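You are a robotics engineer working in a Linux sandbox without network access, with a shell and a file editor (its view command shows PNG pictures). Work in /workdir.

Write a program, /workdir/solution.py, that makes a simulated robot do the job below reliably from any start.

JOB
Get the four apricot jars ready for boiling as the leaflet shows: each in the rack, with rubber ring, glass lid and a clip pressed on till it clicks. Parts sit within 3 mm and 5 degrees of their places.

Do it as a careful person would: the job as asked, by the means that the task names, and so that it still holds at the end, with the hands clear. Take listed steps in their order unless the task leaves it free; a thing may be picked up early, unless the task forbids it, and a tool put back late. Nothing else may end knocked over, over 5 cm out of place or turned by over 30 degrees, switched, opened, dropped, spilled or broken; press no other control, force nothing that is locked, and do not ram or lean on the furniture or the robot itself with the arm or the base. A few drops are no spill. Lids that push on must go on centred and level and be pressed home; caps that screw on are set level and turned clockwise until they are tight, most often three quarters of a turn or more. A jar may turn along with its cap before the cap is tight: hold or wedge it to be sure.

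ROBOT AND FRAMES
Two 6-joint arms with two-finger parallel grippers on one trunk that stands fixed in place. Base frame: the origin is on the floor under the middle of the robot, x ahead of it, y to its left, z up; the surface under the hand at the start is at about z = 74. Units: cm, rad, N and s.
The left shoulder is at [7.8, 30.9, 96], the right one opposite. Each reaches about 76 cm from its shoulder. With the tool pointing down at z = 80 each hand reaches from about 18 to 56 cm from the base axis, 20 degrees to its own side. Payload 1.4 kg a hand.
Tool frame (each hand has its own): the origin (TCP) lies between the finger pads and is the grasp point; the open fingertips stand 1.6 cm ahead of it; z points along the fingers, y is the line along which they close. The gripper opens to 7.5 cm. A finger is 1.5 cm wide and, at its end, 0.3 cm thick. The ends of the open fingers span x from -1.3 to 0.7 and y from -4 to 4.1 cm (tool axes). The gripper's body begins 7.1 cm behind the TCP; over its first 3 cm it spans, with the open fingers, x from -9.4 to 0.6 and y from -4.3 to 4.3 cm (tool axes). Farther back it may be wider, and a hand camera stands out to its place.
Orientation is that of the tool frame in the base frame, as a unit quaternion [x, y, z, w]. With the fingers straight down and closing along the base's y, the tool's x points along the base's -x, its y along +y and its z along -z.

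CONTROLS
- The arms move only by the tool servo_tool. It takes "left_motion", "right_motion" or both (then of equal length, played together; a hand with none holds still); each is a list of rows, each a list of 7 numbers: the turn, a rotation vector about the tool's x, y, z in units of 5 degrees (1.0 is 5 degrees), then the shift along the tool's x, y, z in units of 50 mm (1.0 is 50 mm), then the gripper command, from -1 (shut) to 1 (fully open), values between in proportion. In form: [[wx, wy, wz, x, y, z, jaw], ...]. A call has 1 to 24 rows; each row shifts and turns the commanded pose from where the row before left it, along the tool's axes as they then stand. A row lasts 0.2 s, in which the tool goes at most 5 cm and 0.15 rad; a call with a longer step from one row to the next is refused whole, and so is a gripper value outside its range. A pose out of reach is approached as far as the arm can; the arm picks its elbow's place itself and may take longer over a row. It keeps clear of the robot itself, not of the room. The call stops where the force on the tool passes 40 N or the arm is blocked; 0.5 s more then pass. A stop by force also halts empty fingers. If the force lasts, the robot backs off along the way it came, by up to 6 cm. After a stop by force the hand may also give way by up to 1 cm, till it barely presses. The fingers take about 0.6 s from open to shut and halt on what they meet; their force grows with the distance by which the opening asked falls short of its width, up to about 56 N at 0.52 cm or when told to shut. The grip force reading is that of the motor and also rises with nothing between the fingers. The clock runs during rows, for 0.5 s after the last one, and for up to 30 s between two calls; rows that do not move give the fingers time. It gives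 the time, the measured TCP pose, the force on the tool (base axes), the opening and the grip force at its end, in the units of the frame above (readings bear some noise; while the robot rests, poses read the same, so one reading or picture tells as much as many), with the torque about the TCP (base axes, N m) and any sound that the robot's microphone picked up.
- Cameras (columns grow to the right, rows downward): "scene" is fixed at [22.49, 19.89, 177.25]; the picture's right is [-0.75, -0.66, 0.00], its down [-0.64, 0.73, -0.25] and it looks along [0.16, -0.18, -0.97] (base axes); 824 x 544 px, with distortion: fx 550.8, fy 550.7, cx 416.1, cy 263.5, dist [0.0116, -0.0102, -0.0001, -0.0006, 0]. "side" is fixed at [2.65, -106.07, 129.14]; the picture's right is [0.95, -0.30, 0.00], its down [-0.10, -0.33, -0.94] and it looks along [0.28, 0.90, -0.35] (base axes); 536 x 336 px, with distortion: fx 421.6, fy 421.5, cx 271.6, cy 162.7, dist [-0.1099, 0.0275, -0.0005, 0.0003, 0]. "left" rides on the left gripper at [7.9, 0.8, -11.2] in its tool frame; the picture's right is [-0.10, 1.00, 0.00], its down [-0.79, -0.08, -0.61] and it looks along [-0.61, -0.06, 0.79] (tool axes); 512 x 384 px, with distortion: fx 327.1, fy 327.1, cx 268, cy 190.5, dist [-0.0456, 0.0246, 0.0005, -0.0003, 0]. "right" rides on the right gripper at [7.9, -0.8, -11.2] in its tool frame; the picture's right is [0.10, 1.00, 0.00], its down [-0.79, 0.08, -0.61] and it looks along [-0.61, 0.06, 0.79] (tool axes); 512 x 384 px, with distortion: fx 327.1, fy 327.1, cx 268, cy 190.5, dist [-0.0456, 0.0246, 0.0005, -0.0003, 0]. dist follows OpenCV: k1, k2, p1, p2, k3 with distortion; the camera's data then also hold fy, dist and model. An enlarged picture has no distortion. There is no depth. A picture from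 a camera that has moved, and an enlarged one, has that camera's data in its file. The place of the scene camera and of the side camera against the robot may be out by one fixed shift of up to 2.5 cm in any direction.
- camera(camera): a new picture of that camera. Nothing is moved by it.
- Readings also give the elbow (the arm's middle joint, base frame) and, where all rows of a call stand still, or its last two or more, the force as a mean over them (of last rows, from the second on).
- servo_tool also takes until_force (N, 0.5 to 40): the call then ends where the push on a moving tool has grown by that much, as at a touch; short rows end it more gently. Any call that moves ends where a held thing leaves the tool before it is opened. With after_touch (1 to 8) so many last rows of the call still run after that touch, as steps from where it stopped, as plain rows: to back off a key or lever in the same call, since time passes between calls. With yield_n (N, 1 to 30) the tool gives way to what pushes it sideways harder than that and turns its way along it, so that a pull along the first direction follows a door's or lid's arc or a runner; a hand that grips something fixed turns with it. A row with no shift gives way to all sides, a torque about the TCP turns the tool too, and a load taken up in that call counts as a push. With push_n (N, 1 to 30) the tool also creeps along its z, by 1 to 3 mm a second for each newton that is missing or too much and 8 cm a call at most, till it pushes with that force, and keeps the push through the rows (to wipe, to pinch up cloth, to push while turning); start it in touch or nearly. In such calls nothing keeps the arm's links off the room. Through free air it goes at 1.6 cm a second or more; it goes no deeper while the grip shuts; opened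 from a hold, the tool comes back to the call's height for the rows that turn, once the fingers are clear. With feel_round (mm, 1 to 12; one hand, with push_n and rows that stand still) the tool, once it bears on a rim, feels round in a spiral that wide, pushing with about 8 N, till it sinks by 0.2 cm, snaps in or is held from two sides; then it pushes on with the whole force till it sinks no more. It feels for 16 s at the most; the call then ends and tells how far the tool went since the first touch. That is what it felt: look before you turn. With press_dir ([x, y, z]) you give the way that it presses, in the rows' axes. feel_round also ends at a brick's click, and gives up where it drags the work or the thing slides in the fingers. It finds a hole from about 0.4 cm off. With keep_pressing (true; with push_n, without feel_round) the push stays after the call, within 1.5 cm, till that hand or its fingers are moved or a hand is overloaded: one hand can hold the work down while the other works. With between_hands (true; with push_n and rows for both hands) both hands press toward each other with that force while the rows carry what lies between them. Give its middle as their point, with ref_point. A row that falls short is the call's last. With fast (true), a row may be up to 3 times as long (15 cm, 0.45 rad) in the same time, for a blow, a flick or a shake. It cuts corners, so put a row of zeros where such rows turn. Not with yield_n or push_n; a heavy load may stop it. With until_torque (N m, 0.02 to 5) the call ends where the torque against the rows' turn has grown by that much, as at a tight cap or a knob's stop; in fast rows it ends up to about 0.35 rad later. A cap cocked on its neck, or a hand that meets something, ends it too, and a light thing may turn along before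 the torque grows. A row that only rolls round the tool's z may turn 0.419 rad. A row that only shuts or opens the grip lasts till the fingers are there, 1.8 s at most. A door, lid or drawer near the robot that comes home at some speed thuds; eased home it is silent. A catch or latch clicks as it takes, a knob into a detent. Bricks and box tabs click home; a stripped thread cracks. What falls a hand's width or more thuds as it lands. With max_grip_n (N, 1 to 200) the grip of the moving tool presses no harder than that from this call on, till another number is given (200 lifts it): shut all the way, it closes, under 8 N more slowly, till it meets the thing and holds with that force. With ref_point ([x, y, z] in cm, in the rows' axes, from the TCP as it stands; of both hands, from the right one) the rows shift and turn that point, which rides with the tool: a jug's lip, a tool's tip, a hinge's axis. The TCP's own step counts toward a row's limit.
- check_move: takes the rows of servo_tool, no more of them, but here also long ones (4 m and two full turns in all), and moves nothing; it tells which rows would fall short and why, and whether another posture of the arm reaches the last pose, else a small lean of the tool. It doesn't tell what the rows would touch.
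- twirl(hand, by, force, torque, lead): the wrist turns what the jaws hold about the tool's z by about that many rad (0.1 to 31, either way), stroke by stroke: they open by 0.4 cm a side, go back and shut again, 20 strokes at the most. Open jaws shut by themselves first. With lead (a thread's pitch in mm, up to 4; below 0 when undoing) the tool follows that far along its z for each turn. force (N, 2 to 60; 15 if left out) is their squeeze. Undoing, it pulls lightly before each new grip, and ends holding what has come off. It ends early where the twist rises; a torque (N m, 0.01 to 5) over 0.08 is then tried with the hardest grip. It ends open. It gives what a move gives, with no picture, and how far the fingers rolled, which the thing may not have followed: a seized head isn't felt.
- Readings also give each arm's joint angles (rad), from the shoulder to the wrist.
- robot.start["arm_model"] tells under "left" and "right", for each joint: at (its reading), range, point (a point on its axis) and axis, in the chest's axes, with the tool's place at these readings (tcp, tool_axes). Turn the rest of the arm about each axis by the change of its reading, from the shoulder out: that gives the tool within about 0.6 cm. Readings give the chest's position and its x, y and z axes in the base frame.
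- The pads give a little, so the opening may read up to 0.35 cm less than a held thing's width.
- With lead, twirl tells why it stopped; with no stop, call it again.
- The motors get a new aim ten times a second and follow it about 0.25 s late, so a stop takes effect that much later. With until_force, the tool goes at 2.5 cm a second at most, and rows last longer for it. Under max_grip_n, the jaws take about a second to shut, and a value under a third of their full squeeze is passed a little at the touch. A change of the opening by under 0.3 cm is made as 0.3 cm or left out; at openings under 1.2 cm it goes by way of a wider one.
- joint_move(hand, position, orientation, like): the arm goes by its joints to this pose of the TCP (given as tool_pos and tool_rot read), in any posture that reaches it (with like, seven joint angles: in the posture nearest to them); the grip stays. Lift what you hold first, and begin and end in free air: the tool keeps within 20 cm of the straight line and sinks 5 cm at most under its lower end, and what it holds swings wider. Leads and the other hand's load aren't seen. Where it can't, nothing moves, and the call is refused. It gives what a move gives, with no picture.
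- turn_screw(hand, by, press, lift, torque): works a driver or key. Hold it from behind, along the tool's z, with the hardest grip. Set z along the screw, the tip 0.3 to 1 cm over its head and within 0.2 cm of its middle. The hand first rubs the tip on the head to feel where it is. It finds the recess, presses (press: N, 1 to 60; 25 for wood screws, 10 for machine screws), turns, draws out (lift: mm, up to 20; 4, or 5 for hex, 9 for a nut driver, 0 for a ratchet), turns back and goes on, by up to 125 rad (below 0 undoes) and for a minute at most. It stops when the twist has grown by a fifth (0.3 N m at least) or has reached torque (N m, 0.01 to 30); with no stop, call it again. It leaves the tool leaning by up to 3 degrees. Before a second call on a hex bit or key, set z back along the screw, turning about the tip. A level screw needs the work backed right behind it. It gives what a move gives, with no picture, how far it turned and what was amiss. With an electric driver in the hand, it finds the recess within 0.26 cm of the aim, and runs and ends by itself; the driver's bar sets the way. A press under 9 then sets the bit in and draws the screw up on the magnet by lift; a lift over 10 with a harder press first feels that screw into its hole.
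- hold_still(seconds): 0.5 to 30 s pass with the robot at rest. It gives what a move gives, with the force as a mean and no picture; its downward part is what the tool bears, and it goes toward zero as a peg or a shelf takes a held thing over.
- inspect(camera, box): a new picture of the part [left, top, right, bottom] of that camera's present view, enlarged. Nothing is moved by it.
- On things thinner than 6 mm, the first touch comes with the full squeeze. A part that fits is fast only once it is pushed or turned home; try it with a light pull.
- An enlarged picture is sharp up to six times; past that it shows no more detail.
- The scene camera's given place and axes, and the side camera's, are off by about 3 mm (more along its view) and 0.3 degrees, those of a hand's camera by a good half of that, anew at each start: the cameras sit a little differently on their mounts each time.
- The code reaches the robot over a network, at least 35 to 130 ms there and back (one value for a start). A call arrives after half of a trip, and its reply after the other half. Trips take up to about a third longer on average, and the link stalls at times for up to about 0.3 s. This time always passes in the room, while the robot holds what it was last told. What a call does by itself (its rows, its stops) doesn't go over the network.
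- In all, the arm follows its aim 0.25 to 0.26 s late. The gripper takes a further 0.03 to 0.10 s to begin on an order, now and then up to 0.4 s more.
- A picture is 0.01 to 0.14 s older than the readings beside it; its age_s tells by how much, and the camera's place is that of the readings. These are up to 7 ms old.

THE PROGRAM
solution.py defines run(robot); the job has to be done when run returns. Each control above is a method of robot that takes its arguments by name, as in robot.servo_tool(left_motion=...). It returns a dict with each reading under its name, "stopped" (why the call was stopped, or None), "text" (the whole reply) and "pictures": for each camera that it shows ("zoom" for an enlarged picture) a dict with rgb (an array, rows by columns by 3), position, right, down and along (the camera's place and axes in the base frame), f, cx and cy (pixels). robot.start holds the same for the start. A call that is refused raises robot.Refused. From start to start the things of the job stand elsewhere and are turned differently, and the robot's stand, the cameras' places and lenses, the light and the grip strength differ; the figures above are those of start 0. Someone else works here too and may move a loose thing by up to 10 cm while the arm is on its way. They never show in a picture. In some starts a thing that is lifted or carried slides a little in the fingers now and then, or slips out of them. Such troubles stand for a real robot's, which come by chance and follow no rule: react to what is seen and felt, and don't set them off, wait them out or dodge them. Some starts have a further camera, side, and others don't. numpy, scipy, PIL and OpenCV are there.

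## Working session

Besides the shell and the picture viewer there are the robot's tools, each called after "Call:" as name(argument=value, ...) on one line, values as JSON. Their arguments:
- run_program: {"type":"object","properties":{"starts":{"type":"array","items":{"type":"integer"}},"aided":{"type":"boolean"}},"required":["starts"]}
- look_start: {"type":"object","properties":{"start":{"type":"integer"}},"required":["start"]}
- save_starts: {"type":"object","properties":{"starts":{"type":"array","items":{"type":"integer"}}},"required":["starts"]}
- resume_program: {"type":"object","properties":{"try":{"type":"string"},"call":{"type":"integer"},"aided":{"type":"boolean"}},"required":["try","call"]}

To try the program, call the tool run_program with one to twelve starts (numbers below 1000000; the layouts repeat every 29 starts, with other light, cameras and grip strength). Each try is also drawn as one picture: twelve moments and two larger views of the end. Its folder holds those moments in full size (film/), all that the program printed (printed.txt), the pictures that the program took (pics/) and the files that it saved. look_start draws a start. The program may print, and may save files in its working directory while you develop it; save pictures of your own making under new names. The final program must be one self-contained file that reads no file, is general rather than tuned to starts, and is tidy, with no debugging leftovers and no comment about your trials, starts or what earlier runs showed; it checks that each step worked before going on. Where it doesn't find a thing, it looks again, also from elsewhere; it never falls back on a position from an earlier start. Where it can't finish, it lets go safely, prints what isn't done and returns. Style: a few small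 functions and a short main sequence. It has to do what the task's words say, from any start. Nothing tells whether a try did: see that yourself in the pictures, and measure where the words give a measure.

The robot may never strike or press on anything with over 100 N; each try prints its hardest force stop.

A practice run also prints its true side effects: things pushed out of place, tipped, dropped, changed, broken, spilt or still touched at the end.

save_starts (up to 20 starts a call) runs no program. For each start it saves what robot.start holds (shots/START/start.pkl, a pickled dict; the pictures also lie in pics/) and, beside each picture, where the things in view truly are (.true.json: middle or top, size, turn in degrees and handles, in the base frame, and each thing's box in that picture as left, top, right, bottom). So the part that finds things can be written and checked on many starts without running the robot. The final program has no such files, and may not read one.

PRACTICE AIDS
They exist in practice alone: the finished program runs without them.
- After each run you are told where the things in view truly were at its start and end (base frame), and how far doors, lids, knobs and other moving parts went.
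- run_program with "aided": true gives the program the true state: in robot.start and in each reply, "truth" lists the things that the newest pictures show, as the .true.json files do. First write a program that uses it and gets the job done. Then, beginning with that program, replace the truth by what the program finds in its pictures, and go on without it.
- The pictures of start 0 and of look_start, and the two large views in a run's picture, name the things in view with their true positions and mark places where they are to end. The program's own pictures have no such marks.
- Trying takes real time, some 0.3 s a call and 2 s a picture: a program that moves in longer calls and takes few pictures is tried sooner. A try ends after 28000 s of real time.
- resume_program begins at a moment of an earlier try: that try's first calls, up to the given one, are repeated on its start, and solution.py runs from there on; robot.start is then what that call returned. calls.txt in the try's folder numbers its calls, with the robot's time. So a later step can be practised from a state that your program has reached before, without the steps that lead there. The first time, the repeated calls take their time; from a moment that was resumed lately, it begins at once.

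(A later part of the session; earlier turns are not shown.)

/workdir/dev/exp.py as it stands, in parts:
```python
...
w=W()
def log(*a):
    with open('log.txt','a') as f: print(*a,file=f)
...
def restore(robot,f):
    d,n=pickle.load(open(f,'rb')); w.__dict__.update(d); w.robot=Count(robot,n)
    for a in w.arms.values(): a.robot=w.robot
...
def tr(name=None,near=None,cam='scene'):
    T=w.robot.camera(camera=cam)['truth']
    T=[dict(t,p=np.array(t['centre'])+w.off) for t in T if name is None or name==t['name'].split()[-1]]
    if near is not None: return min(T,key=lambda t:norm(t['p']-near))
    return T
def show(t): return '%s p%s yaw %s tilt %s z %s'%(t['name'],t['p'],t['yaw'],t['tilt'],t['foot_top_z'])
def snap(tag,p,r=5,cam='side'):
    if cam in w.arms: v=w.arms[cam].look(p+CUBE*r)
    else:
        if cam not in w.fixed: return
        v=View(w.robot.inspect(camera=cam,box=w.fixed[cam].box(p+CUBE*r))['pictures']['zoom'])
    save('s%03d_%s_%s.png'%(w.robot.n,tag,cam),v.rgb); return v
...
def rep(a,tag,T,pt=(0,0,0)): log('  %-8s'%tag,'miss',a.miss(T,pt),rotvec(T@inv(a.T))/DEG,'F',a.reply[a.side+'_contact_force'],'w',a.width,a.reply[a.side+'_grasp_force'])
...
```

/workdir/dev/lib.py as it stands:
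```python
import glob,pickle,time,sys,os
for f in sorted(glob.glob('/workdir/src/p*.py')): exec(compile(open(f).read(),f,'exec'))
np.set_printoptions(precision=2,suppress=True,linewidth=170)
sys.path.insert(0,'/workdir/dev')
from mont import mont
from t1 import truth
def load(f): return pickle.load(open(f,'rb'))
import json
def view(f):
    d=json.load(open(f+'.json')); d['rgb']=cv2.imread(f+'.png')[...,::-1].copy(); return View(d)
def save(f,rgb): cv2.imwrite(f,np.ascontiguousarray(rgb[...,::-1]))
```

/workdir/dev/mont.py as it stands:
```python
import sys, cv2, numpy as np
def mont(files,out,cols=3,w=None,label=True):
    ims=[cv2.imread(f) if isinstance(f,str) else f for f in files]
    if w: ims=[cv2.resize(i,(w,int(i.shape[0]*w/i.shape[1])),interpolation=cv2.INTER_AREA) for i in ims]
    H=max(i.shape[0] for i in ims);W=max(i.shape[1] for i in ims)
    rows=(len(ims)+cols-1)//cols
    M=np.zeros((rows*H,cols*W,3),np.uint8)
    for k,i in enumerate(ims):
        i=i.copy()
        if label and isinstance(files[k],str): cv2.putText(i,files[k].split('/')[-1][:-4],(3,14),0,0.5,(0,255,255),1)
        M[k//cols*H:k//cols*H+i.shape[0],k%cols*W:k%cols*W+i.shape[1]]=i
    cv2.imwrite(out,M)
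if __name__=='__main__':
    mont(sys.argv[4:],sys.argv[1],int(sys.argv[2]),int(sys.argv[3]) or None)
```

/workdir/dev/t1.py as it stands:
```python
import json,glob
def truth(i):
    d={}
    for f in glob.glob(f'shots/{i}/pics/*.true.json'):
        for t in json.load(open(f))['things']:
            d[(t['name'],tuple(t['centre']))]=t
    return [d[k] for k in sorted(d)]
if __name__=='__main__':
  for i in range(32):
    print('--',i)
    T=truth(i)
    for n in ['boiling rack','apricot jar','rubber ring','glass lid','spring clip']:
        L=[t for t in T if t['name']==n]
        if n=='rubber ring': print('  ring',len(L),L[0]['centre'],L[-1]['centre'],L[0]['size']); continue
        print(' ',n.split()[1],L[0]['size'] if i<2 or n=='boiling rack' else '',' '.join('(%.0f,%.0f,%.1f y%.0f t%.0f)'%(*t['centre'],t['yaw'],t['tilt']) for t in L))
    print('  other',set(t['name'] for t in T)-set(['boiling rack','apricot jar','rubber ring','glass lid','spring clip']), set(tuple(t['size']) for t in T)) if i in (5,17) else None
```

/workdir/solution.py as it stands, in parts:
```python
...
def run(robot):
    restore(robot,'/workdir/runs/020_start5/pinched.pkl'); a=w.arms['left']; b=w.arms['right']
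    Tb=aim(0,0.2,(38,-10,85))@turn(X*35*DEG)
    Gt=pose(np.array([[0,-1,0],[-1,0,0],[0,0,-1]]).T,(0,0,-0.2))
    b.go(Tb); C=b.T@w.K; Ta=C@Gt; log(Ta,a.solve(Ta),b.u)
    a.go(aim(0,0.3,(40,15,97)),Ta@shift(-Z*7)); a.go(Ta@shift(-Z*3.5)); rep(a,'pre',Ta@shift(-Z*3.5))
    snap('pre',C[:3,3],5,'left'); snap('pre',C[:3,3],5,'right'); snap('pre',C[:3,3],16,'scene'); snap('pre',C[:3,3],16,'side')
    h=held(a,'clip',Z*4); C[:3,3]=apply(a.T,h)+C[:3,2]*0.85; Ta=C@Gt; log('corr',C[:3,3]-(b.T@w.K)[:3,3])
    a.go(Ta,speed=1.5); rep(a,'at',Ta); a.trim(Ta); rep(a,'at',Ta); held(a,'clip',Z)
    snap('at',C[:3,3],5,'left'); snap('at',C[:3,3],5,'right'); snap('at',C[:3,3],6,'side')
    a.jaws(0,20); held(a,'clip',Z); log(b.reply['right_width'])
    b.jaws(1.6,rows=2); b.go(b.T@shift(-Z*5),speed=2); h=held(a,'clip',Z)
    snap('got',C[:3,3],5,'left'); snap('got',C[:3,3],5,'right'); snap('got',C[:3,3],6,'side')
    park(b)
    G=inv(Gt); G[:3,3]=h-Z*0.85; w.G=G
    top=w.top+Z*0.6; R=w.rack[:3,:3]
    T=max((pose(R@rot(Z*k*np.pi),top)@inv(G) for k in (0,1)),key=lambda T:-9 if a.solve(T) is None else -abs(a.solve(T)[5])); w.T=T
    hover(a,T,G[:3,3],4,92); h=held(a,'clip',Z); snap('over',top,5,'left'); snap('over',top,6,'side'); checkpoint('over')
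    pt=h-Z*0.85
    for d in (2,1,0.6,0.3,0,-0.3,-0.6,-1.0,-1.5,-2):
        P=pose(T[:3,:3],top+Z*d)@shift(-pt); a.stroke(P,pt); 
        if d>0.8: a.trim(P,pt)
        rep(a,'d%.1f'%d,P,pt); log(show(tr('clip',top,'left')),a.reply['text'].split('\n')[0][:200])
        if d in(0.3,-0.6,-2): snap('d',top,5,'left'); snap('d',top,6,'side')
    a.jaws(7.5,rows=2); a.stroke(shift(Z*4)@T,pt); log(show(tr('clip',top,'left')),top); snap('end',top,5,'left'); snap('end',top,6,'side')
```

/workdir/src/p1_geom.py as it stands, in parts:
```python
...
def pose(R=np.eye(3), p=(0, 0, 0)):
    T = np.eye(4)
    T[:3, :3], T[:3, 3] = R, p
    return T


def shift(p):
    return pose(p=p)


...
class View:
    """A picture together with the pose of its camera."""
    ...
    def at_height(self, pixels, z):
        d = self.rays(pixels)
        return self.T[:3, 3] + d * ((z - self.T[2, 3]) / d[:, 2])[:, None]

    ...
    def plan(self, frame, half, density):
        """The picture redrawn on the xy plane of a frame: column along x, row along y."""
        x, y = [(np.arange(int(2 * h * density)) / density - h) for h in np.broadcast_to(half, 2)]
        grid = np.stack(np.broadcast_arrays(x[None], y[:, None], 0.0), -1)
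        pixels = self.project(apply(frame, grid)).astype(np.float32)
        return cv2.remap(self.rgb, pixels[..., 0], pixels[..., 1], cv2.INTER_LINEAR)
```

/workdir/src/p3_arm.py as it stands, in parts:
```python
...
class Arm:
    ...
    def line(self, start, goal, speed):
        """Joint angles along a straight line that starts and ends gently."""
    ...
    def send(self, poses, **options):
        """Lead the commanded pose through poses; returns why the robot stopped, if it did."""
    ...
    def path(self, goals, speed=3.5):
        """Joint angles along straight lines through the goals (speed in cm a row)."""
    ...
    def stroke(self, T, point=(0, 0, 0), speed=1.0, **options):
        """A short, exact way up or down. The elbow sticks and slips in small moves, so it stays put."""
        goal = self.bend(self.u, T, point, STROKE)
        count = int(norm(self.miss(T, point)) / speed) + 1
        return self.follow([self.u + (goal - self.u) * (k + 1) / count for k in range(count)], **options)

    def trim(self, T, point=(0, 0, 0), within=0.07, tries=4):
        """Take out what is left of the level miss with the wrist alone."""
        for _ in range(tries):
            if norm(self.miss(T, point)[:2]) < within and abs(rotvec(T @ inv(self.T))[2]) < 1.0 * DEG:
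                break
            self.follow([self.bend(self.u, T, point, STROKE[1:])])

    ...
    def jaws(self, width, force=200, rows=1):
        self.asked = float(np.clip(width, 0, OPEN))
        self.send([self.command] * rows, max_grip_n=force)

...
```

Call:
resume_program(try="020_start5", call=137, aided=true)

```text
start 5: the program crashed; ended at 202 s after 1 calls; force stops 0; side effects: boil clip1 is still touched; picture: runs/021_start5/film.png
truly, at the start (base frame, cm): boiling rack middle [45.6, 9.0, 76.4], turned -14.0 degrees; apricot jar middle [33.8, 28.7, 79.0], turned -90.0 degrees; rubber ring middle [33.8, 38.5, 75.9], turned -90.0 degrees; glass lid middle [30.2, -12.9, 75.4], turned -131.0 degrees; apricot jar middle [41.6, 28.7, 79.0], turned -90.0 degrees; rubber ring middle [41.6, 38.5, 75.9], turned -90.0 degrees; glass lid middle [41.6, -10.5, 75.4], turned -90.0 degrees; apricot jar middle [49.4, 28.7, 79.0], turned -90.0 degrees; rubber ring middle [49.4, 38.5, 75.9], turned -90.0 degrees; glass lid middle [49.4, -10.5, 75.4], turned -90.0 degrees; apricot jar middle [58.3, 30.9, 79.0], turned 99.0 degrees; rubber ring middle [57.2, 38.5, 75.9], turned -90.0 degrees; glass lid middle [68.3, -18.2, 74.6], turned -49.0 degrees; spring clip middle [32.1, -22.8, 75.6], turned 1.0 degrees; spring clip middle [40.0, -23.8, 75.6], turned -173.0 degrees; spring clip middle [35.8, -31.2, 74.8], turned 88.0 degrees
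truly, at the end (base frame, cm): boiling rack middle [45.6, 9.0, 76.4], turned -14.0 degrees; apricot jar middle [33.8, 28.8, 79.0], turned -90.0 degrees; rubber ring middle [33.8, 38.6, 75.9], turned -90.0 degrees; glass lid middle [30.2, -12.9, 75.4], turned -131.0 degrees; apricot jar middle [39.6, 5.3, 79.1], turned -124.0 degrees; rubber ring middle [39.6, 5.3, 82.5], turned -125.0 degrees; glass lid middle [39.6, 5.3, 83.3], turned -73.0 degrees; apricot jar middle [49.4, 28.8, 79.0], turned -90.0 degrees; rubber ring middle [49.4, 38.6, 75.9], turned -90.0 degrees; glass lid middle [49.4, -10.5, 75.4], turned -90.0 degrees; apricot jar middle [58.3, 30.9, 79.0], turned 99.0 degrees; rubber ring middle [57.2, 38.5, 75.9], turned -90.0 degrees; glass lid middle [68.3, -18.2, 74.6], turned -49.0 degrees; spring clip middle [32.1, -22.8, 75.6], turned 1.0 degrees; spring clip middle [38.2, -13.3, 84.0], turned 178.0 degrees; spring clip middle [35.8, -31.2, 74.8], turned 88.0 degrees
Traceback (most recent call last):
  File "solution.py", line 10, in run
    a.go(aim(0,0.3,(40,15,97)),Ta@shift(-Z*7)); a.go(Ta@shift(-Z*3.5)); rep(a,'pre',Ta@shift(-Z*3.5))
    ~~~~^^^^^^^^^^^^^^^^^^^^^^^^^^^^^^^^^^^^^^
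  File "/workdir/src/p3_arm.py", line 181, in go
    return self.follow(self.path(goals, speed), **options)
                       ~~~~~~~~~^^^^^^^^^^^^^^
  File "/workdir/src/p3_arm.py", line 176, in path
    raise Trouble("the %s hand cannot reach %s" % (self.side, T[:3, 3].round(1)))
lib.Trouble: the left hand cannot reach [39.5 -5.2 79.9]
```

```bash
cd /workdir; sed -i 's/turn(X\*35\*DEG)/turn(-X*35*DEG)/' solution.py
```

```text
(no output)
```

Call:
resume_program(try="020_start5", call=137, aided=true)

```text
start 5: the program ran to its end; ended at 278 s after 77 calls; force stops 0; side effects: none; picture: runs/022_start5/film.png
truly, at the start (base frame, cm): boiling rack middle [45.6, 9.0, 76.4], turned -14.0 degrees; apricot jar middle [33.8, 28.7, 79.0], turned -90.0 degrees; rubber ring middle [33.8, 38.5, 75.9], turned -90.0 degrees; glass lid middle [30.2, -12.9, 75.4], turned -131.0 degrees; apricot jar middle [41.6, 28.7, 79.0], turned -90.0 degrees; rubber ring middle [41.6, 38.5, 75.9], turned -90.0 degrees; glass lid middle [41.6, -10.5, 75.4], turned -90.0 degrees; apricot jar middle [49.4, 28.7, 79.0], turned -90.0 degrees; rubber ring middle [49.4, 38.5, 75.9], turned -90.0 degrees; glass lid middle [49.4, -10.5, 75.4], turned -90.0 degrees; apricot jar middle [58.3, 30.9, 79.0], turned 99.0 degrees; rubber ring middle [57.2, 38.5, 75.9], turned -90.0 degrees; glass lid middle [68.3, -18.2, 74.6], turned -49.0 degrees; spring clip middle [32.1, -22.8, 75.6], turned 1.0 degrees; spring clip middle [40.0, -23.8, 75.6], turned -173.0 degrees; spring clip middle [35.8, -31.2, 74.8], turned 88.0 degrees
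truly, at the end (base frame, cm): boiling rack middle [45.6, 9.0, 76.4], turned -13.0 degrees; apricot jar middle [33.8, 28.8, 79.0], turned -90.0 degrees; rubber ring middle [33.8, 38.6, 75.9], turned -90.0 degrees; glass lid middle [30.2, -12.9, 75.4], turned -131.0 degrees; apricot jar middle [39.5, 5.1, 79.1], turned -122.0 degrees; rubber ring middle [39.5, 5.1, 82.5], turned -123.0 degrees; glass lid middle [39.6, 5.1, 83.3], turned -71.0 degrees; apricot jar middle [49.4, 28.8, 79.0], turned -90.0 degrees; rubber ring middle [49.4, 38.6, 75.9], turned -90.0 degrees; glass lid middle [49.4, -10.5, 75.4], turned -90.0 degrees; apricot jar middle [58.3, 30.9, 79.0], turned 99.0 degrees; rubber ring middle [57.2, 38.5, 75.9], turned -90.0 degrees; glass lid middle [68.3, -18.2, 74.6], turned -49.0 degrees; spring clip middle [32.1, -22.8, 75.6], turned 1.0 degrees; spring clip middle [35.5, -3.7, 75.3], turned -109.0 degrees; spring clip middle [35.8, -31.2, 74.8], turned 88.0 degrees
```

```bash
cd /workdir; d=$(ls -dt runs/* | head -1); cat $d/log.txt; python dev/mont.py tmp/m.png 5 330 $d/s1*.png $d/s2*.png 2>/dev/null || python dev/mont.py tmp/m.png 5 330 $d/s1*.png
```

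```text
[[ 0.14  0.98  0.1  38.54]
 [ 0.56  0.01 -0.83 -9.63]
 [-0.82  0.17 -0.55 83.04]
 [ 0.    0.    0.    1.  ]] [-0.78  0.64  1.9  -0.26  0.54  0.57] [ 0.24  0.43  1.97  0.47 -0.54  0.3 ]
  pre      miss [-0.59 -0.44 -0.45] [-0.06  0.2  -0.97] F [-1.7, 3.3, 2.5] w 7.5 0.2
  held clip [ 0.23 -0.96  4.84] 57 -179.0 7.5
corr [-0.17 -0.02 -0.29]
  at       miss [-2.2  -1.84 -1.77] [-3.03  2.6  -5.57] F [-6.6, 12.7, 17.6] w 7.5 0.4
  at       miss [ 0.05  0.36 -3.65] [ 3.15 -0.78  0.48] F [0.2, 1.5, 0.4] w 7.5 0.4
  held clip [ 3.56 -0.77  2.3 ] 57 -179.0 7.5
  held clip [ 2.65 -1.19  2.83] 57 -180.0 3.5
0.74
  held clip [12.58 -4.09 -1.05] 90 -109.0 3.5
  hover    miss [0.07 0.   0.37] [-0.4  -0.64 -0.01] F [-0.2, -0.6, 0.1] w 0.0 39.7
  held clip [22.32 -1.55 10.16] 90 -109.0 0.0
CHECKPOINT over 175
  d2.0     miss [-0.09 -0.1   0.03] [-13.73  26.58  -0.83] F [1.0, -1.9, 0.1] w 0.0 39.3
spring clip p[35.73 -1.98 75.3 ] yaw -109.0 tilt 90 z [74.0, 76.5] t: 258.5
  d1.0     miss [ 0.13 -0.06  0.2 ] [-13.69  24.64  -0.58] F [0.5, -1.3, 0.2] w 0.0 39.1
spring clip p[35.73 -1.98 75.3 ] yaw -109.0 tilt 90 z [74.0, 76.5] t: 263.5
  d0.6     miss [ 0.11  0.   -0.04] [-13.65  24.35  -0.65] F [-0.7, 0.5, 0.1] w 0.0 38.6
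spring clip p[35.73 -1.98 75.3 ] yaw -109.0 tilt 90 z [74.0, 76.5] t: 264.6
  d0.3     miss [-0.21  0.09 -0.31] [-13.55  24.67  -0.71] F [-0.4, -0.6, 0.2] w 0.0 40.3
spring clip p[35.73 -1.98 75.3 ] yaw -109.0 tilt 90 z [74.0, 76.5] t: 265.6
  d0.0     miss [-0.16 -0.08 -0.18] [-13.77  24.03  -0.8 ] F [-0.8, -0.4, -0.3] w 0.0 39.3
spring clip p[35.73 -1.98 75.3 ] yaw -109.0 tilt 90 z [74.0, 76.5] t: 266.8
  d-0.3    miss [ 0.04  0.06 -0.1 ] [-13.53  23.19  -0.68] F [-1.1, -0.9, -0.2] w 0.0 38.7
spring clip p[35.73 -1.98 75.3 ] yaw -109.0 tilt 90 z [74.0, 76.5] t: 267.9
  d-0.6    miss [ 0.13 -0.13  0.06] [-13.9   22.54  -0.58] F [-0.5, -0.7, 0.1] w 0.0 38.9
spring clip p[35.73 -1.98 75.3 ] yaw -109.0 tilt 90 z [74.0, 76.5] t: 269.1
  d-1.0    miss [-0.11 -0.03  0.01] [-13.85  22.3   -0.7 ] F [-1.6, -0.7, -0.5] w 0.0 38.7
spring clip p[35.73 -1.98 75.3 ] yaw -109.0 tilt 90 z [74.0, 76.5] t: 270.4
  d-1.5    miss [-0.26  0.21 -0.34] [-13.45  22.17  -0.62] F [0.1, -0.8, 0.3] w 0.0 39.8
spring clip p[35.73 -1.98 75.3 ] yaw -109.0 tilt 90 z [74.0, 76.5] t: 271.4
  d-2.0    miss [ 0.01  0.01 -0.05] [-13.79  20.87  -0.62] F [-0.7, -0.3, -0.2] w 0.0 39.8
spring clip p[35.73 -1.98 75.3 ] yaw -109.0 tilt 90 z [74.0, 76.5] t: 272.5
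spring clip p[35.73 -1.98 75.3 ] yaw -109.0 tilt 90 z [74.0, 76.5] [39.83  7.02 83.9 ]
```

View /workdir/tmp/m.png

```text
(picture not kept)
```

```bash
cd /workdir; sed -i 's/Tb=aim(0,0.2,(38,-10,85))@turn(-X\*35\*DEG)/Tb=aim(0,0.2,(38,-12,91))@turn(-X*45*DEG)/; s/aim(0,0.3,(40,15,97))/aim(0,0.3,(38,15,99))/' solution.py; grep -n "Tb=" solution.py
```

```text
7:    Tb=aim(0,0.2,(38,-12,91))@turn(-X*45*DEG)
```

Call:
resume_program(try="020_start5", call=137, aided=true)

```text
start 5: the program ran to its end; ended at 252 s after 64 calls; force stops 0; side effects: none; picture: runs/023_start5/film.png
truly, at the start (base frame, cm): boiling rack middle [45.6, 9.0, 76.4], turned -14.0 degrees; apricot jar middle [33.8, 28.7, 79.0], turned -90.0 degrees; rubber ring middle [33.8, 38.5, 75.9], turned -90.0 degrees; glass lid middle [30.2, -12.9, 75.4], turned -131.0 degrees; apricot jar middle [41.6, 28.7, 79.0], turned -90.0 degrees; rubber ring middle [41.6, 38.5, 75.9], turned -90.0 degrees; glass lid middle [41.6, -10.5, 75.4], turned -90.0 degrees; apricot jar middle [49.4, 28.7, 79.0], turned -90.0 degrees; rubber ring middle [49.4, 38.5, 75.9], turned -90.0 degrees; glass lid middle [49.4, -10.5, 75.4], turned -90.0 degrees; apricot jar middle [58.3, 30.9, 79.0], turned 99.0 degrees; rubber ring middle [57.2, 38.5, 75.9], turned -90.0 degrees; glass lid middle [68.3, -18.2, 74.6], turned -49.0 degrees; spring clip middle [32.1, -22.8, 75.6], turned 1.0 degrees; spring clip middle [40.0, -23.8, 75.6], turned -173.0 degrees; spring clip middle [35.8, -31.2, 74.8], turned 88.0 degrees
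truly, at the end (base frame, cm): boiling rack middle [45.6, 9.0, 76.4], turned -14.0 degrees; apricot jar middle [33.8, 28.8, 79.0], turned -90.0 degrees; rubber ring middle [33.8, 38.6, 75.9], turned -90.0 degrees; glass lid middle [30.2, -12.9, 75.4], turned -131.0 degrees; apricot jar middle [39.7, 5.3, 79.1], turned -124.0 degrees; rubber ring middle [39.7, 5.2, 82.5], turned -125.0 degrees; glass lid middle [39.8, 5.3, 83.3], turned -74.0 degrees; apricot jar middle [49.4, 28.8, 79.0], turned -90.0 degrees; rubber ring middle [49.4, 38.6, 75.9], turned -90.0 degrees; glass lid middle [49.4, -10.5, 75.4], turned -90.0 degrees; apricot jar middle [58.3, 30.9, 79.0], turned 99.0 degrees; rubber ring middle [57.2, 38.5, 75.9], turned -90.0 degrees; glass lid middle [68.3, -18.2, 74.6], turned -49.0 degrees; spring clip middle [32.1, -22.8, 75.6], turned 1.0 degrees; spring clip middle [39.7, 5.2, 83.3], turned 166.0 degrees; spring clip middle [35.8, -31.2, 74.8], turned 88.0 degrees
```

```bash
cd /workdir; d=$(ls -dt runs/* | head -1); cat $d/log.txt; python dev/mont.py tmp/m.png 5 300 $(ls $d/s[0-9]*.png)
```

```text
[[  0.12   0.98   0.13  38.38]
 [  0.69   0.02  -0.72 -11.07]
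 [ -0.72   0.18  -0.68  89.33]
 [  0.     0.     0.     1.  ]] [-0.85  0.56  1.61  0.22  0.38  0.59] [ 0.13  0.34  1.91  0.66 -0.74  0.19]
  pre      miss [-0.33 -0.36 -0.02] [-0.17  0.14 -0.37] F [-2.4, 2.7, -0.8] w 7.5 0.0
  held clip [-0.06 -0.55  4.51] 48 -179.0 7.5
corr [-0.14  0.05 -0.29]
  at       miss [-0.04  0.02 -0.26] [ 0.12  0.22 -0.12] F [-2.9, 3.2, -0.1] w 7.5 0.1
  at       miss [-0.04  0.02 -0.26] [ 0.12  0.22 -0.12] F [-2.9, 3.2, -0.1] w 7.5 0.1
  held clip [ 0.2  -0.08  0.81] 48 -179.0 7.5
  held clip [ 0.2  -0.17  0.74] 47 -179.0 6.57
0.74
  held clip [ 0.06 -0.16  0.75] 48 -179.0 6.57
  hover    miss [ 0.01 -0.04  0.09] [-1.18  0.59  0.12] F [-0.4, 0.7, 0.1] w 6.54 19.9
  held clip [-0.1  -0.12  0.79] 3 167.0 6.54
CHECKPOINT over 166
  d2.0     miss [-0.02  0.01  0.28] [-0.24  1.73 -0.08] F [-0.5, -0.7, -0.2] w 6.54 19.8
spring clip p[39.93  7.02 84.8 ] yaw 168.0 tilt 1 z [83.1, 86.5] t: 237.4
  d1.0     miss [-0.01 -0.06 -0.1 ] [-0.89  1.48  0.01] F [-2.4, 1.4, 1.2] w 6.54 19.4
spring clip p[39.93  7.12 84.2 ] yaw 168.0 tilt 1 z [82.5, 85.9] t: 238.5
  d0.6     miss [ 0.01 -0.01 -0.39] [-0.8   1.32 -0.08] F [-1.6, 0.0, 2.0] w 6.54 19.5
spring clip p[39.93  7.02 84.1 ] yaw 168.0 tilt 1 z [82.5, 85.8] t: 239.5
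  d0.3     miss [-0.03  0.09 -0.13] [-0.67  0.98 -0.08] F [-1.6, 0.9, 0.6] w 6.54 19.5
spring clip p[39.93  6.92 83.5 ] yaw 168.0 tilt 1 z [81.9, 85.2] t: 240.6
  d0.0     miss [-0.04  0.1  -0.24] [-0.94  0.99  0.01] F [-2.0, 1.1, 0.6] w 6.54 19.9
spring clip p[39.93  6.92 83.3 ] yaw 167.0 tilt 1 z [81.7, 85.0] t: 241.8
  d-0.3    miss [-0.06  0.07 -0.48] [-1.03  0.92  0.01] F [-4.1, 2.2, 2.6] w 6.54 19.9
spring clip p[39.93  6.92 83.3 ] yaw 167.0 tilt 1 z [81.6, 84.9] t: 242.8
  d-0.6    miss [-0.06  0.07 -0.75] [-1.03  0.91  0.01] F [-4.7, 2.6, 4.4] w 6.54 20.1
spring clip p[39.93  6.92 83.3 ] yaw 167.0 tilt 1 z [81.6, 84.9] t: 243.9
  d-1.0    miss [-0.07  0.07 -1.11] [-1.03  0.91  0.01] F [-4.4, 1.9, 5.7] w 6.54 20.0
spring clip p[39.93  6.92 83.3 ] yaw 167.0 tilt 1 z [81.6, 84.9] t: 245.3
  d-1.5    miss [-0.08  0.08 -1.58] [-1.03  0.91  0.01] F [-4.6, 2.2, 8.0] w 6.54 19.9
spring clip p[40.03  6.92 83.3 ] yaw 167.0 tilt 0 z [81.6, 84.9] t: 246.8
  d-2.0    miss [-0.1   0.06 -1.95] [-1.46  0.71  0.  ] F [-6.0, 1.6, 11.8] w 6.54 19.5
spring clip p[40.03  7.02 83.2 ] yaw 167.0 tilt 1 z [81.6, 84.9] t: 248.2
spring clip p[39.93  6.92 83.3 ] yaw 166.0 tilt 0 z [81.7, 84.9] [39.83  7.02 83.9 ]
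```

View /workdir/tmp/m.png

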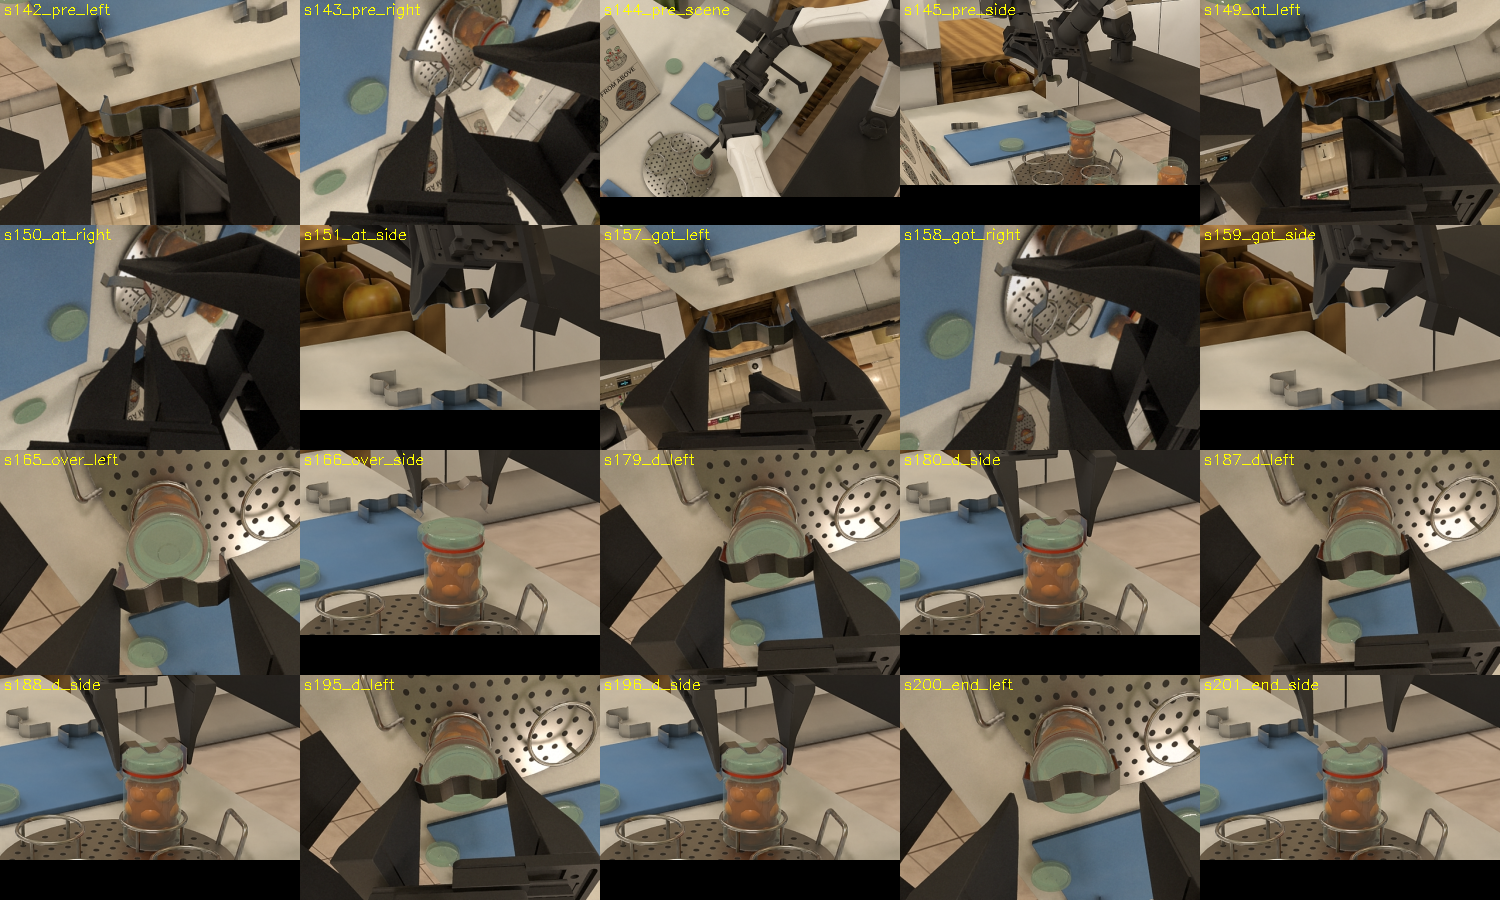

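```bash
cd /workdir; sed -n '1,3p;135,142p;164,169p' runs/023_start5/calls.txt | cut -c1-150; cat > solution.py <<'EOF'
import sys; sys.path.insert(0,'/workdir/dev')
from exp import *
def run(robot):
    restore(robot,'/workdir/runs/023_start5/over.pkl'); a=w.arms['left']; T=w.T; pt=w.G[:3,3]; top=w.top+Z*0.6
    for d in (2,0.0):
        P=pose(T[:3,:3],top+Z*d)@shift(-pt); a.stroke(P,pt)
        if d>0.8: a.trim(P,pt)
        rep(a,'d%.1f'%d,P,pt)
    for f in (8,14,20,25,30):
        a.send([a.command]*8,push_n=f); rep(a,'push %d'%f,P,pt); log(a.reply['text']); log(show(tr('clip',top,'left')),show(tr('jar',top,'left')))
        snap('p',top,5,'left'); snap('p',top,6,'side')
        if 'click' in a.reply['text']: break
    a.command=a.read
    a.jaws(7.5,rows=2); a.stroke(shift(Z*4)@T,pt); log(show(tr('clip',top,'left')),top); snap('end',top,5,'left'); snap('end',top,6,'side')
EOF
```

```text
1 0.8 s joint_move
2 4.6 s servo_tool
3 5.4 s joint_move
135 199.2 s inspect
136 199.3 s inspect
137 199.3 s inspect
138 202.8 s servo_tool
139 208.2 s servo_tool
140 212.5 s servo_tool
141 213.9 s servo_tool
142 214.0 s inspect
164 232.1 s camera
165 232.2 s inspect
166 232.3 s inspect
167 233.5 s servo_tool
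168 234.4 s servo_tool
169 235.4 s servo_tool
```

Call:
resume_program(try="023_start5", call=166, aided=true)

```text
start 5: the program ran to its end; ended at 254 s after 33 calls; force stops 0; side effects: boil clip1 is still touched; picture: runs/024_start5/film.png
truly, at the start (base frame, cm): boiling rack middle [45.6, 9.0, 76.4], turned -14.0 degrees; apricot jar middle [33.8, 28.7, 79.0], turned -90.0 degrees; rubber ring middle [33.8, 38.5, 75.9], turned -90.0 degrees; glass lid middle [30.2, -12.9, 75.4], turned -131.0 degrees; apricot jar middle [41.6, 28.7, 79.0], turned -90.0 degrees; rubber ring middle [41.6, 38.5, 75.9], turned -90.0 degrees; glass lid middle [41.6, -10.5, 75.4], turned -90.0 degrees; apricot jar middle [49.4, 28.7, 79.0], turned -90.0 degrees; rubber ring middle [49.4, 38.5, 75.9], turned -90.0 degrees; glass lid middle [49.4, -10.5, 75.4], turned -90.0 degrees; apricot jar middle [58.3, 30.9, 79.0], turned 99.0 degrees; rubber ring middle [57.2, 38.5, 75.9], turned -90.0 degrees; glass lid middle [68.3, -18.2, 74.6], turned -49.0 degrees; spring clip middle [32.1, -22.8, 75.6], turned 1.0 degrees; spring clip middle [40.0, -23.8, 75.6], turned -173.0 degrees; spring clip middle [35.8, -31.2, 74.8], turned 88.0 degrees
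truly, at the end (base frame, cm): boiling rack middle [45.6, 9.0, 76.4], turned -13.0 degrees; apricot jar middle [33.8, 28.8, 79.0], turned -90.0 degrees; rubber ring middle [33.8, 38.6, 75.9], turned -90.0 degrees; glass lid middle [30.2, -12.9, 75.4], turned -131.0 degrees; apricot jar middle [39.7, 5.3, 79.1], turned -125.0 degrees; rubber ring middle [39.8, 5.3, 82.6], turned -126.0 degrees; glass lid middle [39.8, 5.3, 83.3], turned -74.0 degrees; apricot jar middle [49.4, 28.8, 79.0], turned -90.0 degrees; rubber ring middle [49.4, 38.6, 75.9], turned -90.0 degrees; glass lid middle [49.4, -10.5, 75.4], turned -90.0 degrees; apricot jar middle [58.3, 30.9, 79.0], turned 99.0 degrees; rubber ring middle [57.2, 38.5, 75.9], turned -90.0 degrees; glass lid middle [68.3, -18.2, 74.6], turned -49.0 degrees; spring clip middle [32.1, -22.8, 75.6], turned 1.0 degrees; spring clip middle [39.8, 5.3, 83.2], turned 167.0 degrees; spring clip middle [35.8, -31.2, 74.8], turned 88.0 degrees
```

```bash
cd /workdir; d=$(ls -dt runs/* | head -1); cat $d/log.txt | grep -v "^right\|^chest\|elbow\|joint"; python dev/mont.py tmp/m.png 4 330 $(ls $d/s[0-9]*.png)
```

```text
  d2.0     miss [-0.03  0.01  0.26] [0.04 1.79 0.01] F [-1.2, -1.1, -1.2] w 6.54 19.7
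  d0.0     miss [ 0.05 -0.1  -0.21] [-1.12  0.84  0.  ] F [-1.3, 0.1, 2.6] w 6.54 19.4
  push 8   miss [-0.01 -0.05 -0.12] [-1.03  0.91  0.01] F [-2.6, 0.0, 6.8] w 6.54 20.1
t: 238.0
left_tool_pos: [39.72, 5.56, 84.23]
left_tool_rot: [0.773, 0.634, 0.015, -0.004]
left_contact_force: [-2.6, 0.0, 6.8]
left_mean force: [-2.33, 0.59, 4.89]
left_ft_torque: [-0.09, 0.1, -0.02]
left_width: 6.54
left_grasp_force: 20.1
spring clip p[39.93  6.92 83.3 ] yaw 167.0 tilt 0 z [81.6, 84.9] apricot jar p[39.83  6.92 79.1 ] yaw -124.0 tilt 0 z [74.9, 83.3]
  push 14  miss [-0.02 -0.11  0.08] [-1.26  1.02  0.  ] F [-2.4, -0.2, 13.9] w 6.54 19.1
t: 240.5
left_tool_pos: [39.73, 5.62, 84.03]
left_tool_rot: [0.773, 0.634, 0.017, -0.005]
left_contact_force: [-2.4, -0.2, 13.9]
left_mean force: [-2.1, -1.16, 11.98]
left_ft_torque: [0.01, 0.28, -0.01]
left_width: 6.54
left_grasp_force: 19.1
heard: snap
spring clip p[39.93  7.02 83.2 ] yaw 167.0 tilt 1 z [81.5, 84.8] apricot jar p[39.93  7.02 79.1 ] yaw -124.0 tilt 0 z [74.9, 83.3]
  push 20  miss [-0.04 -0.12  0.35] [-1.16  1.25  0.01] F [-3.2, -1.8, 18.6] w 6.57 20.0
t: 243.0
left_tool_pos: [39.75, 5.63, 83.76]
left_tool_rot: [0.773, 0.634, 0.018, -0.003]
left_contact_force: [-3.2, -1.8, 18.6]
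left_mean force: [-2.43, -1.85, 17.24]
left_ft_torque: [-0.03, 0.26, 0.06]
left_width: 6.57
left_grasp_force: 20.0
spring clip p[39.93  7.02 83.2 ] yaw 167.0 tilt 0 z [81.5, 84.8] apricot jar p[39.93  7.02 79.1 ] yaw -125.0 tilt 0 z [74.9, 83.3]
  push 25  miss [-0.06 -0.18  1.48] [-1.74  1.23  0.  ] F [-3.1, -0.2, 17.7] w 6.67 25.9
t: 245.5
left_tool_pos: [39.77, 5.69, 82.63]
left_tool_rot: [0.773, 0.634, 0.021, -0.007]
left_contact_force: [-3.1, -0.2, 17.7]
left_mean force: [-3.88, -0.96, 19.46]
left_ft_torque: [-0.11, 0.2, 0.02]
left_width: 6.67
left_grasp_force: 25.9
spring clip p[39.93  7.02 83.2 ] yaw 166.0 tilt 0 z [81.5, 84.8] apricot jar p[39.93  7.02 79.1 ] yaw -125.0 tilt 0 z [74.9, 83.3]
  push 30  miss [-0.07 -0.42  5.21] [-2.68  0.74  0.16] F [-2.9, -1.7, 23.3] w 6.26 16.4
t: 248.1
left_tool_pos: [39.78, 5.92, 78.9]
left_tool_rot: [0.774, 0.633, 0.023, -0.016]
left_contact_force: [-2.9, -1.7, 23.3]
left_mean force: [-2.82, -1.49, 18.02]
left_ft_torque: [0.08, 0.93, 0.05]
left_width: 6.26
left_grasp_force: 16.4
spring clip p[39.93  7.02 83.2 ] yaw 166.0 tilt 0 z [81.5, 84.8] apricot jar p[39.93  7.02 79.1 ] yaw -125.0 tilt 0 z [74.9, 83.4]
spring clip p[40.03  7.02 83.2 ] yaw 167.0 tilt 0 z [81.5, 84.8] [39.83  7.02 83.9 ]
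```

```bash
cd /workdir; python dev/mont.py tmp/m.png 4 460 $(for i in 1 2 3 4 7 8 13 15 16 19 21 24; do cp shots/$i/pics/000_scene.png tmp/L$i.png; echo tmp/L$i.png; done); python dev/t1.py | grep -E "^--|ring|rack|other" | paste - - - | cut -c1-170 | head -34
```

```text
-- 0	  rack [23.9, 22.4, 4.9] (45,10,76.4 y-94 t0)	  ring 4 [28.7, 38.5, 75.9] [52.1, 38.5, 75.9] [5.8, 5.8, 0.3]
-- 1	  rack [23.9, 22.4, 4.9] (48,18,76.4 y-88 t0)	  ring 4 [33.8, 48.5, 75.9] [57.2, 48.5, 75.9] [5.8, 5.8, 0.3]
-- 2	  rack [23.9, 22.4, 4.9] (44,8,76.4 y-89 t0)	  ring 4 [29.0, 38.3, 75.9] [52.4, 38.4, 75.9] [5.8, 5.8, 0.3]
-- 3	  rack [23.9, 22.4, 4.9] (55,2,76.4 y-90 t0)	  ring 4 [38.8, 33.5, 75.9] [62.2, 33.5, 75.9] [5.8, 5.8, 0.3]
-- 4	  rack [23.9, 22.4, 4.9] (45,19,76.4 y-10 t0)	  ring 4 [28.8, 48.5, 75.9] [52.2, 48.5, 75.9] [5.8, 5.8, 0.3]
-- 5	  rack [23.9, 22.4, 4.9] (46,9,76.4 y-14 t0)	  ring 4 [33.8, 38.5, 75.9] [57.2, 38.5, 75.9] [5.8, 5.8, 0.3]
  other set() {(5.8, 5.8, 1.2), (6.7, 1.6, 3.2), (23.9, 22.4, 4.9), (5.8, 5.8, 0.3), (5.8, 5.8, 8.4)}	-- 6	  rack [23.9, 22.4, 4.9] (46,14,76.4 y-84 t0)
  ring 4 [28.1, 45.5, 75.9] [51.4, 43.9, 75.9] [5.8, 5.8, 0.3]	-- 7	  rack [23.9, 22.4, 4.9] (51,17,76.4 y-90 t0)
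  ring 4 [33.8, 48.5, 75.9] [57.2, 48.5, 75.9] [5.8, 5.8, 0.3]	-- 8	  rack [23.9, 22.4, 4.9] (52,12,76.4 y-90 t0)
  ring 4 [33.5, 44.6, 75.9] [56.9, 43.0, 75.9] [5.8, 5.8, 0.3]	-- 9	  rack [23.9, 22.4, 4.9] (57,10,76.4 y-87 t0)
  ring 4 [38.8, 38.5, 75.9] [62.2, 38.5, 75.9] [5.8, 5.8, 0.3]	-- 10	  rack [23.9, 22.4, 4.9] (58,4,76.4 y-86 t0)
  ring 4 [38.8, 33.5, 75.9] [62.2, 33.5, 75.9] [5.8, 5.8, 0.3]	-- 11	  rack [23.9, 22.4, 4.9] (51,10,76.4 y-96 t0)
  ring 4 [33.4, 38.5, 75.9] [56.8, 38.7, 75.9] [5.8, 5.8, 0.3]	-- 12	  rack [23.9, 22.4, 4.9] (53,4,76.4 y-88 t0)
  ring 4 [33.8, 33.5, 75.9] [57.2, 33.5, 75.9] [5.8, 5.8, 0.3]	-- 13	  rack [23.9, 22.4, 4.9] (50,5,76.4 y91 t0)
  ring 4 [33.8, 33.5, 75.9] [57.2, 33.5, 75.9] [5.8, 5.8, 0.3]	-- 14	  rack [23.9, 22.4, 4.9] (47,20,76.4 y-89 t0)
  ring 4 [29.1, 50.3, 75.9] [52.3, 47.4, 75.9] [5.8, 5.8, 0.3]	-- 15	  rack [23.9, 22.4, 4.9] (52,6,76.4 y1 t0)
  ring 4 [37.7, 34.2, 75.9] [61.1, 32.9, 75.9] [5.8, 5.8, 0.3]	-- 16	  rack [23.9, 22.4, 4.9] (43,14,76.4 y-86 t0)
  ring 4 [28.8, 43.5, 75.9] [52.2, 43.5, 75.9] [5.8, 5.8, 0.3]	-- 17	  rack [23.9, 22.4, 4.9] (52,4,76.4 y-90 t0)
  ring 4 [33.8, 33.5, 75.9] [57.2, 33.5, 75.9] [5.8, 5.8, 0.3]	  other set() {(5.8, 5.8, 1.2), (6.7, 1.6, 3.2), (23.9, 22.4, 4.9), (5.8, 5.8, 0.3), (5.8, 5.8, 8.4)}	-- 18
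  rack [23.9, 22.4, 4.9] (44,14,76.4 y-92 t0)	  ring 4 [28.0, 44.3, 75.9] [51.4, 43.5, 75.9] [5.8, 5.8, 0.3]	-- 19
  rack [23.9, 22.4, 4.9] (57,25,76.4 y-92 t0)	  ring 4 [38.8, 53.5, 75.9] [62.2, 53.5, 75.9] [5.8, 5.8, 0.3]	-- 20
  rack [23.9, 22.4, 4.9] (48,13,76.4 y-8 t0)	  ring 4 [28.4, 44.4, 75.9] [51.8, 43.2, 75.9] [5.8, 5.8, 0.3]	-- 21
  rack [23.9, 22.4, 4.9] (53,21,76.4 y-90 t0)	  ring 4 [38.8, 48.5, 75.9] [62.2, 48.5, 75.9] [5.8, 5.8, 0.3]	-- 22
  rack [23.9, 22.4, 4.9] (41,15,76.4 y-88 t0)	  ring 4 [28.8, 43.5, 75.9] [52.2, 43.5, 75.9] [5.8, 5.8, 0.3]	-- 23
  rack [23.9, 22.4, 4.9] (40,19,76.4 y-90 t0)	  ring 4 [23.8, 48.5, 75.9] [47.2, 48.5, 75.9] [5.8, 5.8, 0.3]	-- 24
  rack [23.9, 22.4, 4.9] (42,14,76.4 y173 t0)	  ring 4 [23.8, 43.5, 75.9] [47.2, 43.5, 75.9] [5.8, 5.8, 0.3]	-- 25
  rack [23.9, 22.4, 4.9] (51,8,76.4 y-94 t0)	  ring 4 [33.6, 39.3, 75.9] [57.0, 38.6, 75.9] [5.8, 5.8, 0.3]	-- 26
  rack [23.9, 22.4, 4.9] (49,19,76.4 y-88 t0)	  ring 4 [29.0, 50.3, 75.9] [52.4, 48.6, 75.9] [5.8, 5.8, 0.3]	-- 27
  rack [23.9, 22.4, 4.9] (39,13,76.4 y-95 t0)	  ring 4 [23.8, 43.5, 75.9] [47.2, 43.5, 75.9] [5.8, 5.8, 0.3]	-- 28
  rack [23.9, 22.4, 4.9] (44,9,76.4 y-88 t0)	  ring 4 [27.7, 40.1, 75.9] [51.1, 38.4, 75.9] [5.8, 5.8, 0.3]	-- 29
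  rack [23.9, 22.4, 4.9] (45,10,76.4 y-94 t0)	  ring 4 [28.7, 38.5, 75.9] [52.1, 38.5, 75.9] [5.8, 5.8, 0.3]	-- 30
  rack [23.9, 22.4, 4.9] (48,18,76.4 y-88 t0)	  ring 4 [33.8, 48.5, 75.9] [57.2, 48.5, 75.9] [5.8, 5.8, 0.3]	-- 31
  rack [23.9, 22.4, 4.9] (44,8,76.4 y-89 t0)	  ring 4 [29.0, 38.3, 75.9] [52.4, 38.4, 75.9] [5.8, 5.8, 0.3]	
```

View /workdir/tmp/m.png

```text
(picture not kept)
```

```bash
cd /workdir; cat > dev/l1.py <<'EOF'
from lib import *
ims=[]
for i in (0,1,2,3,7,13,15,16,19,21,24,27):
    s=load(f'/workdir/shots/{i}/start.pkl'); v=View(s['pictures']['scene'])
    T=truth(i); r=[t for t in T if 'rack' in t['name']][0]['centre']
    ring=np.mean([t['centre'] for t in T if 'ring' in t['name']],0)
    P=v.plan(shift((ring[0]+30,ring[1]-30,74)),(32,40),5)
    P=np.ascontiguousarray(P[...,::-1])
    for k in range(-30,31,10): cv2.line(P,(160+k*5,0),(160+k*5,400),(0,0,255),1); cv2.line(P,(0,200+k*5),(320,200+k*5),(0,0,255),1)
    cv2.putText(P,str(i),(5,20),0,0.7,(0,255,255),2); ims.append(P)
mont(ims,'/workdir/tmp/m.png',6)
s=load(f'/workdir/shots/0/start.pkl'); v=View(s['pictures']['scene'])
print(v.at_height([(197,342),(347,168)],74))
for z in (95,100,105,110): print(z,v.at_height([(52,230),(258,37)],z))
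EOF
python dev/l1.py
```

```text
[[60.47 38.43 74.  ]
 [63.31 -5.58 74.  ]]
95 [[82.43 37.5  95.  ]
 [82.95 -8.11 95.  ]]
100 [[ 78.79  36.43 100.  ]
 [ 79.27  -6.4  100.  ]]
105 [[ 75.14  35.36 105.  ]
 [ 75.6   -4.7  105.  ]]
110 [[ 71.5   34.29 110.  ]
 [ 71.92  -3.   110.  ]]
```

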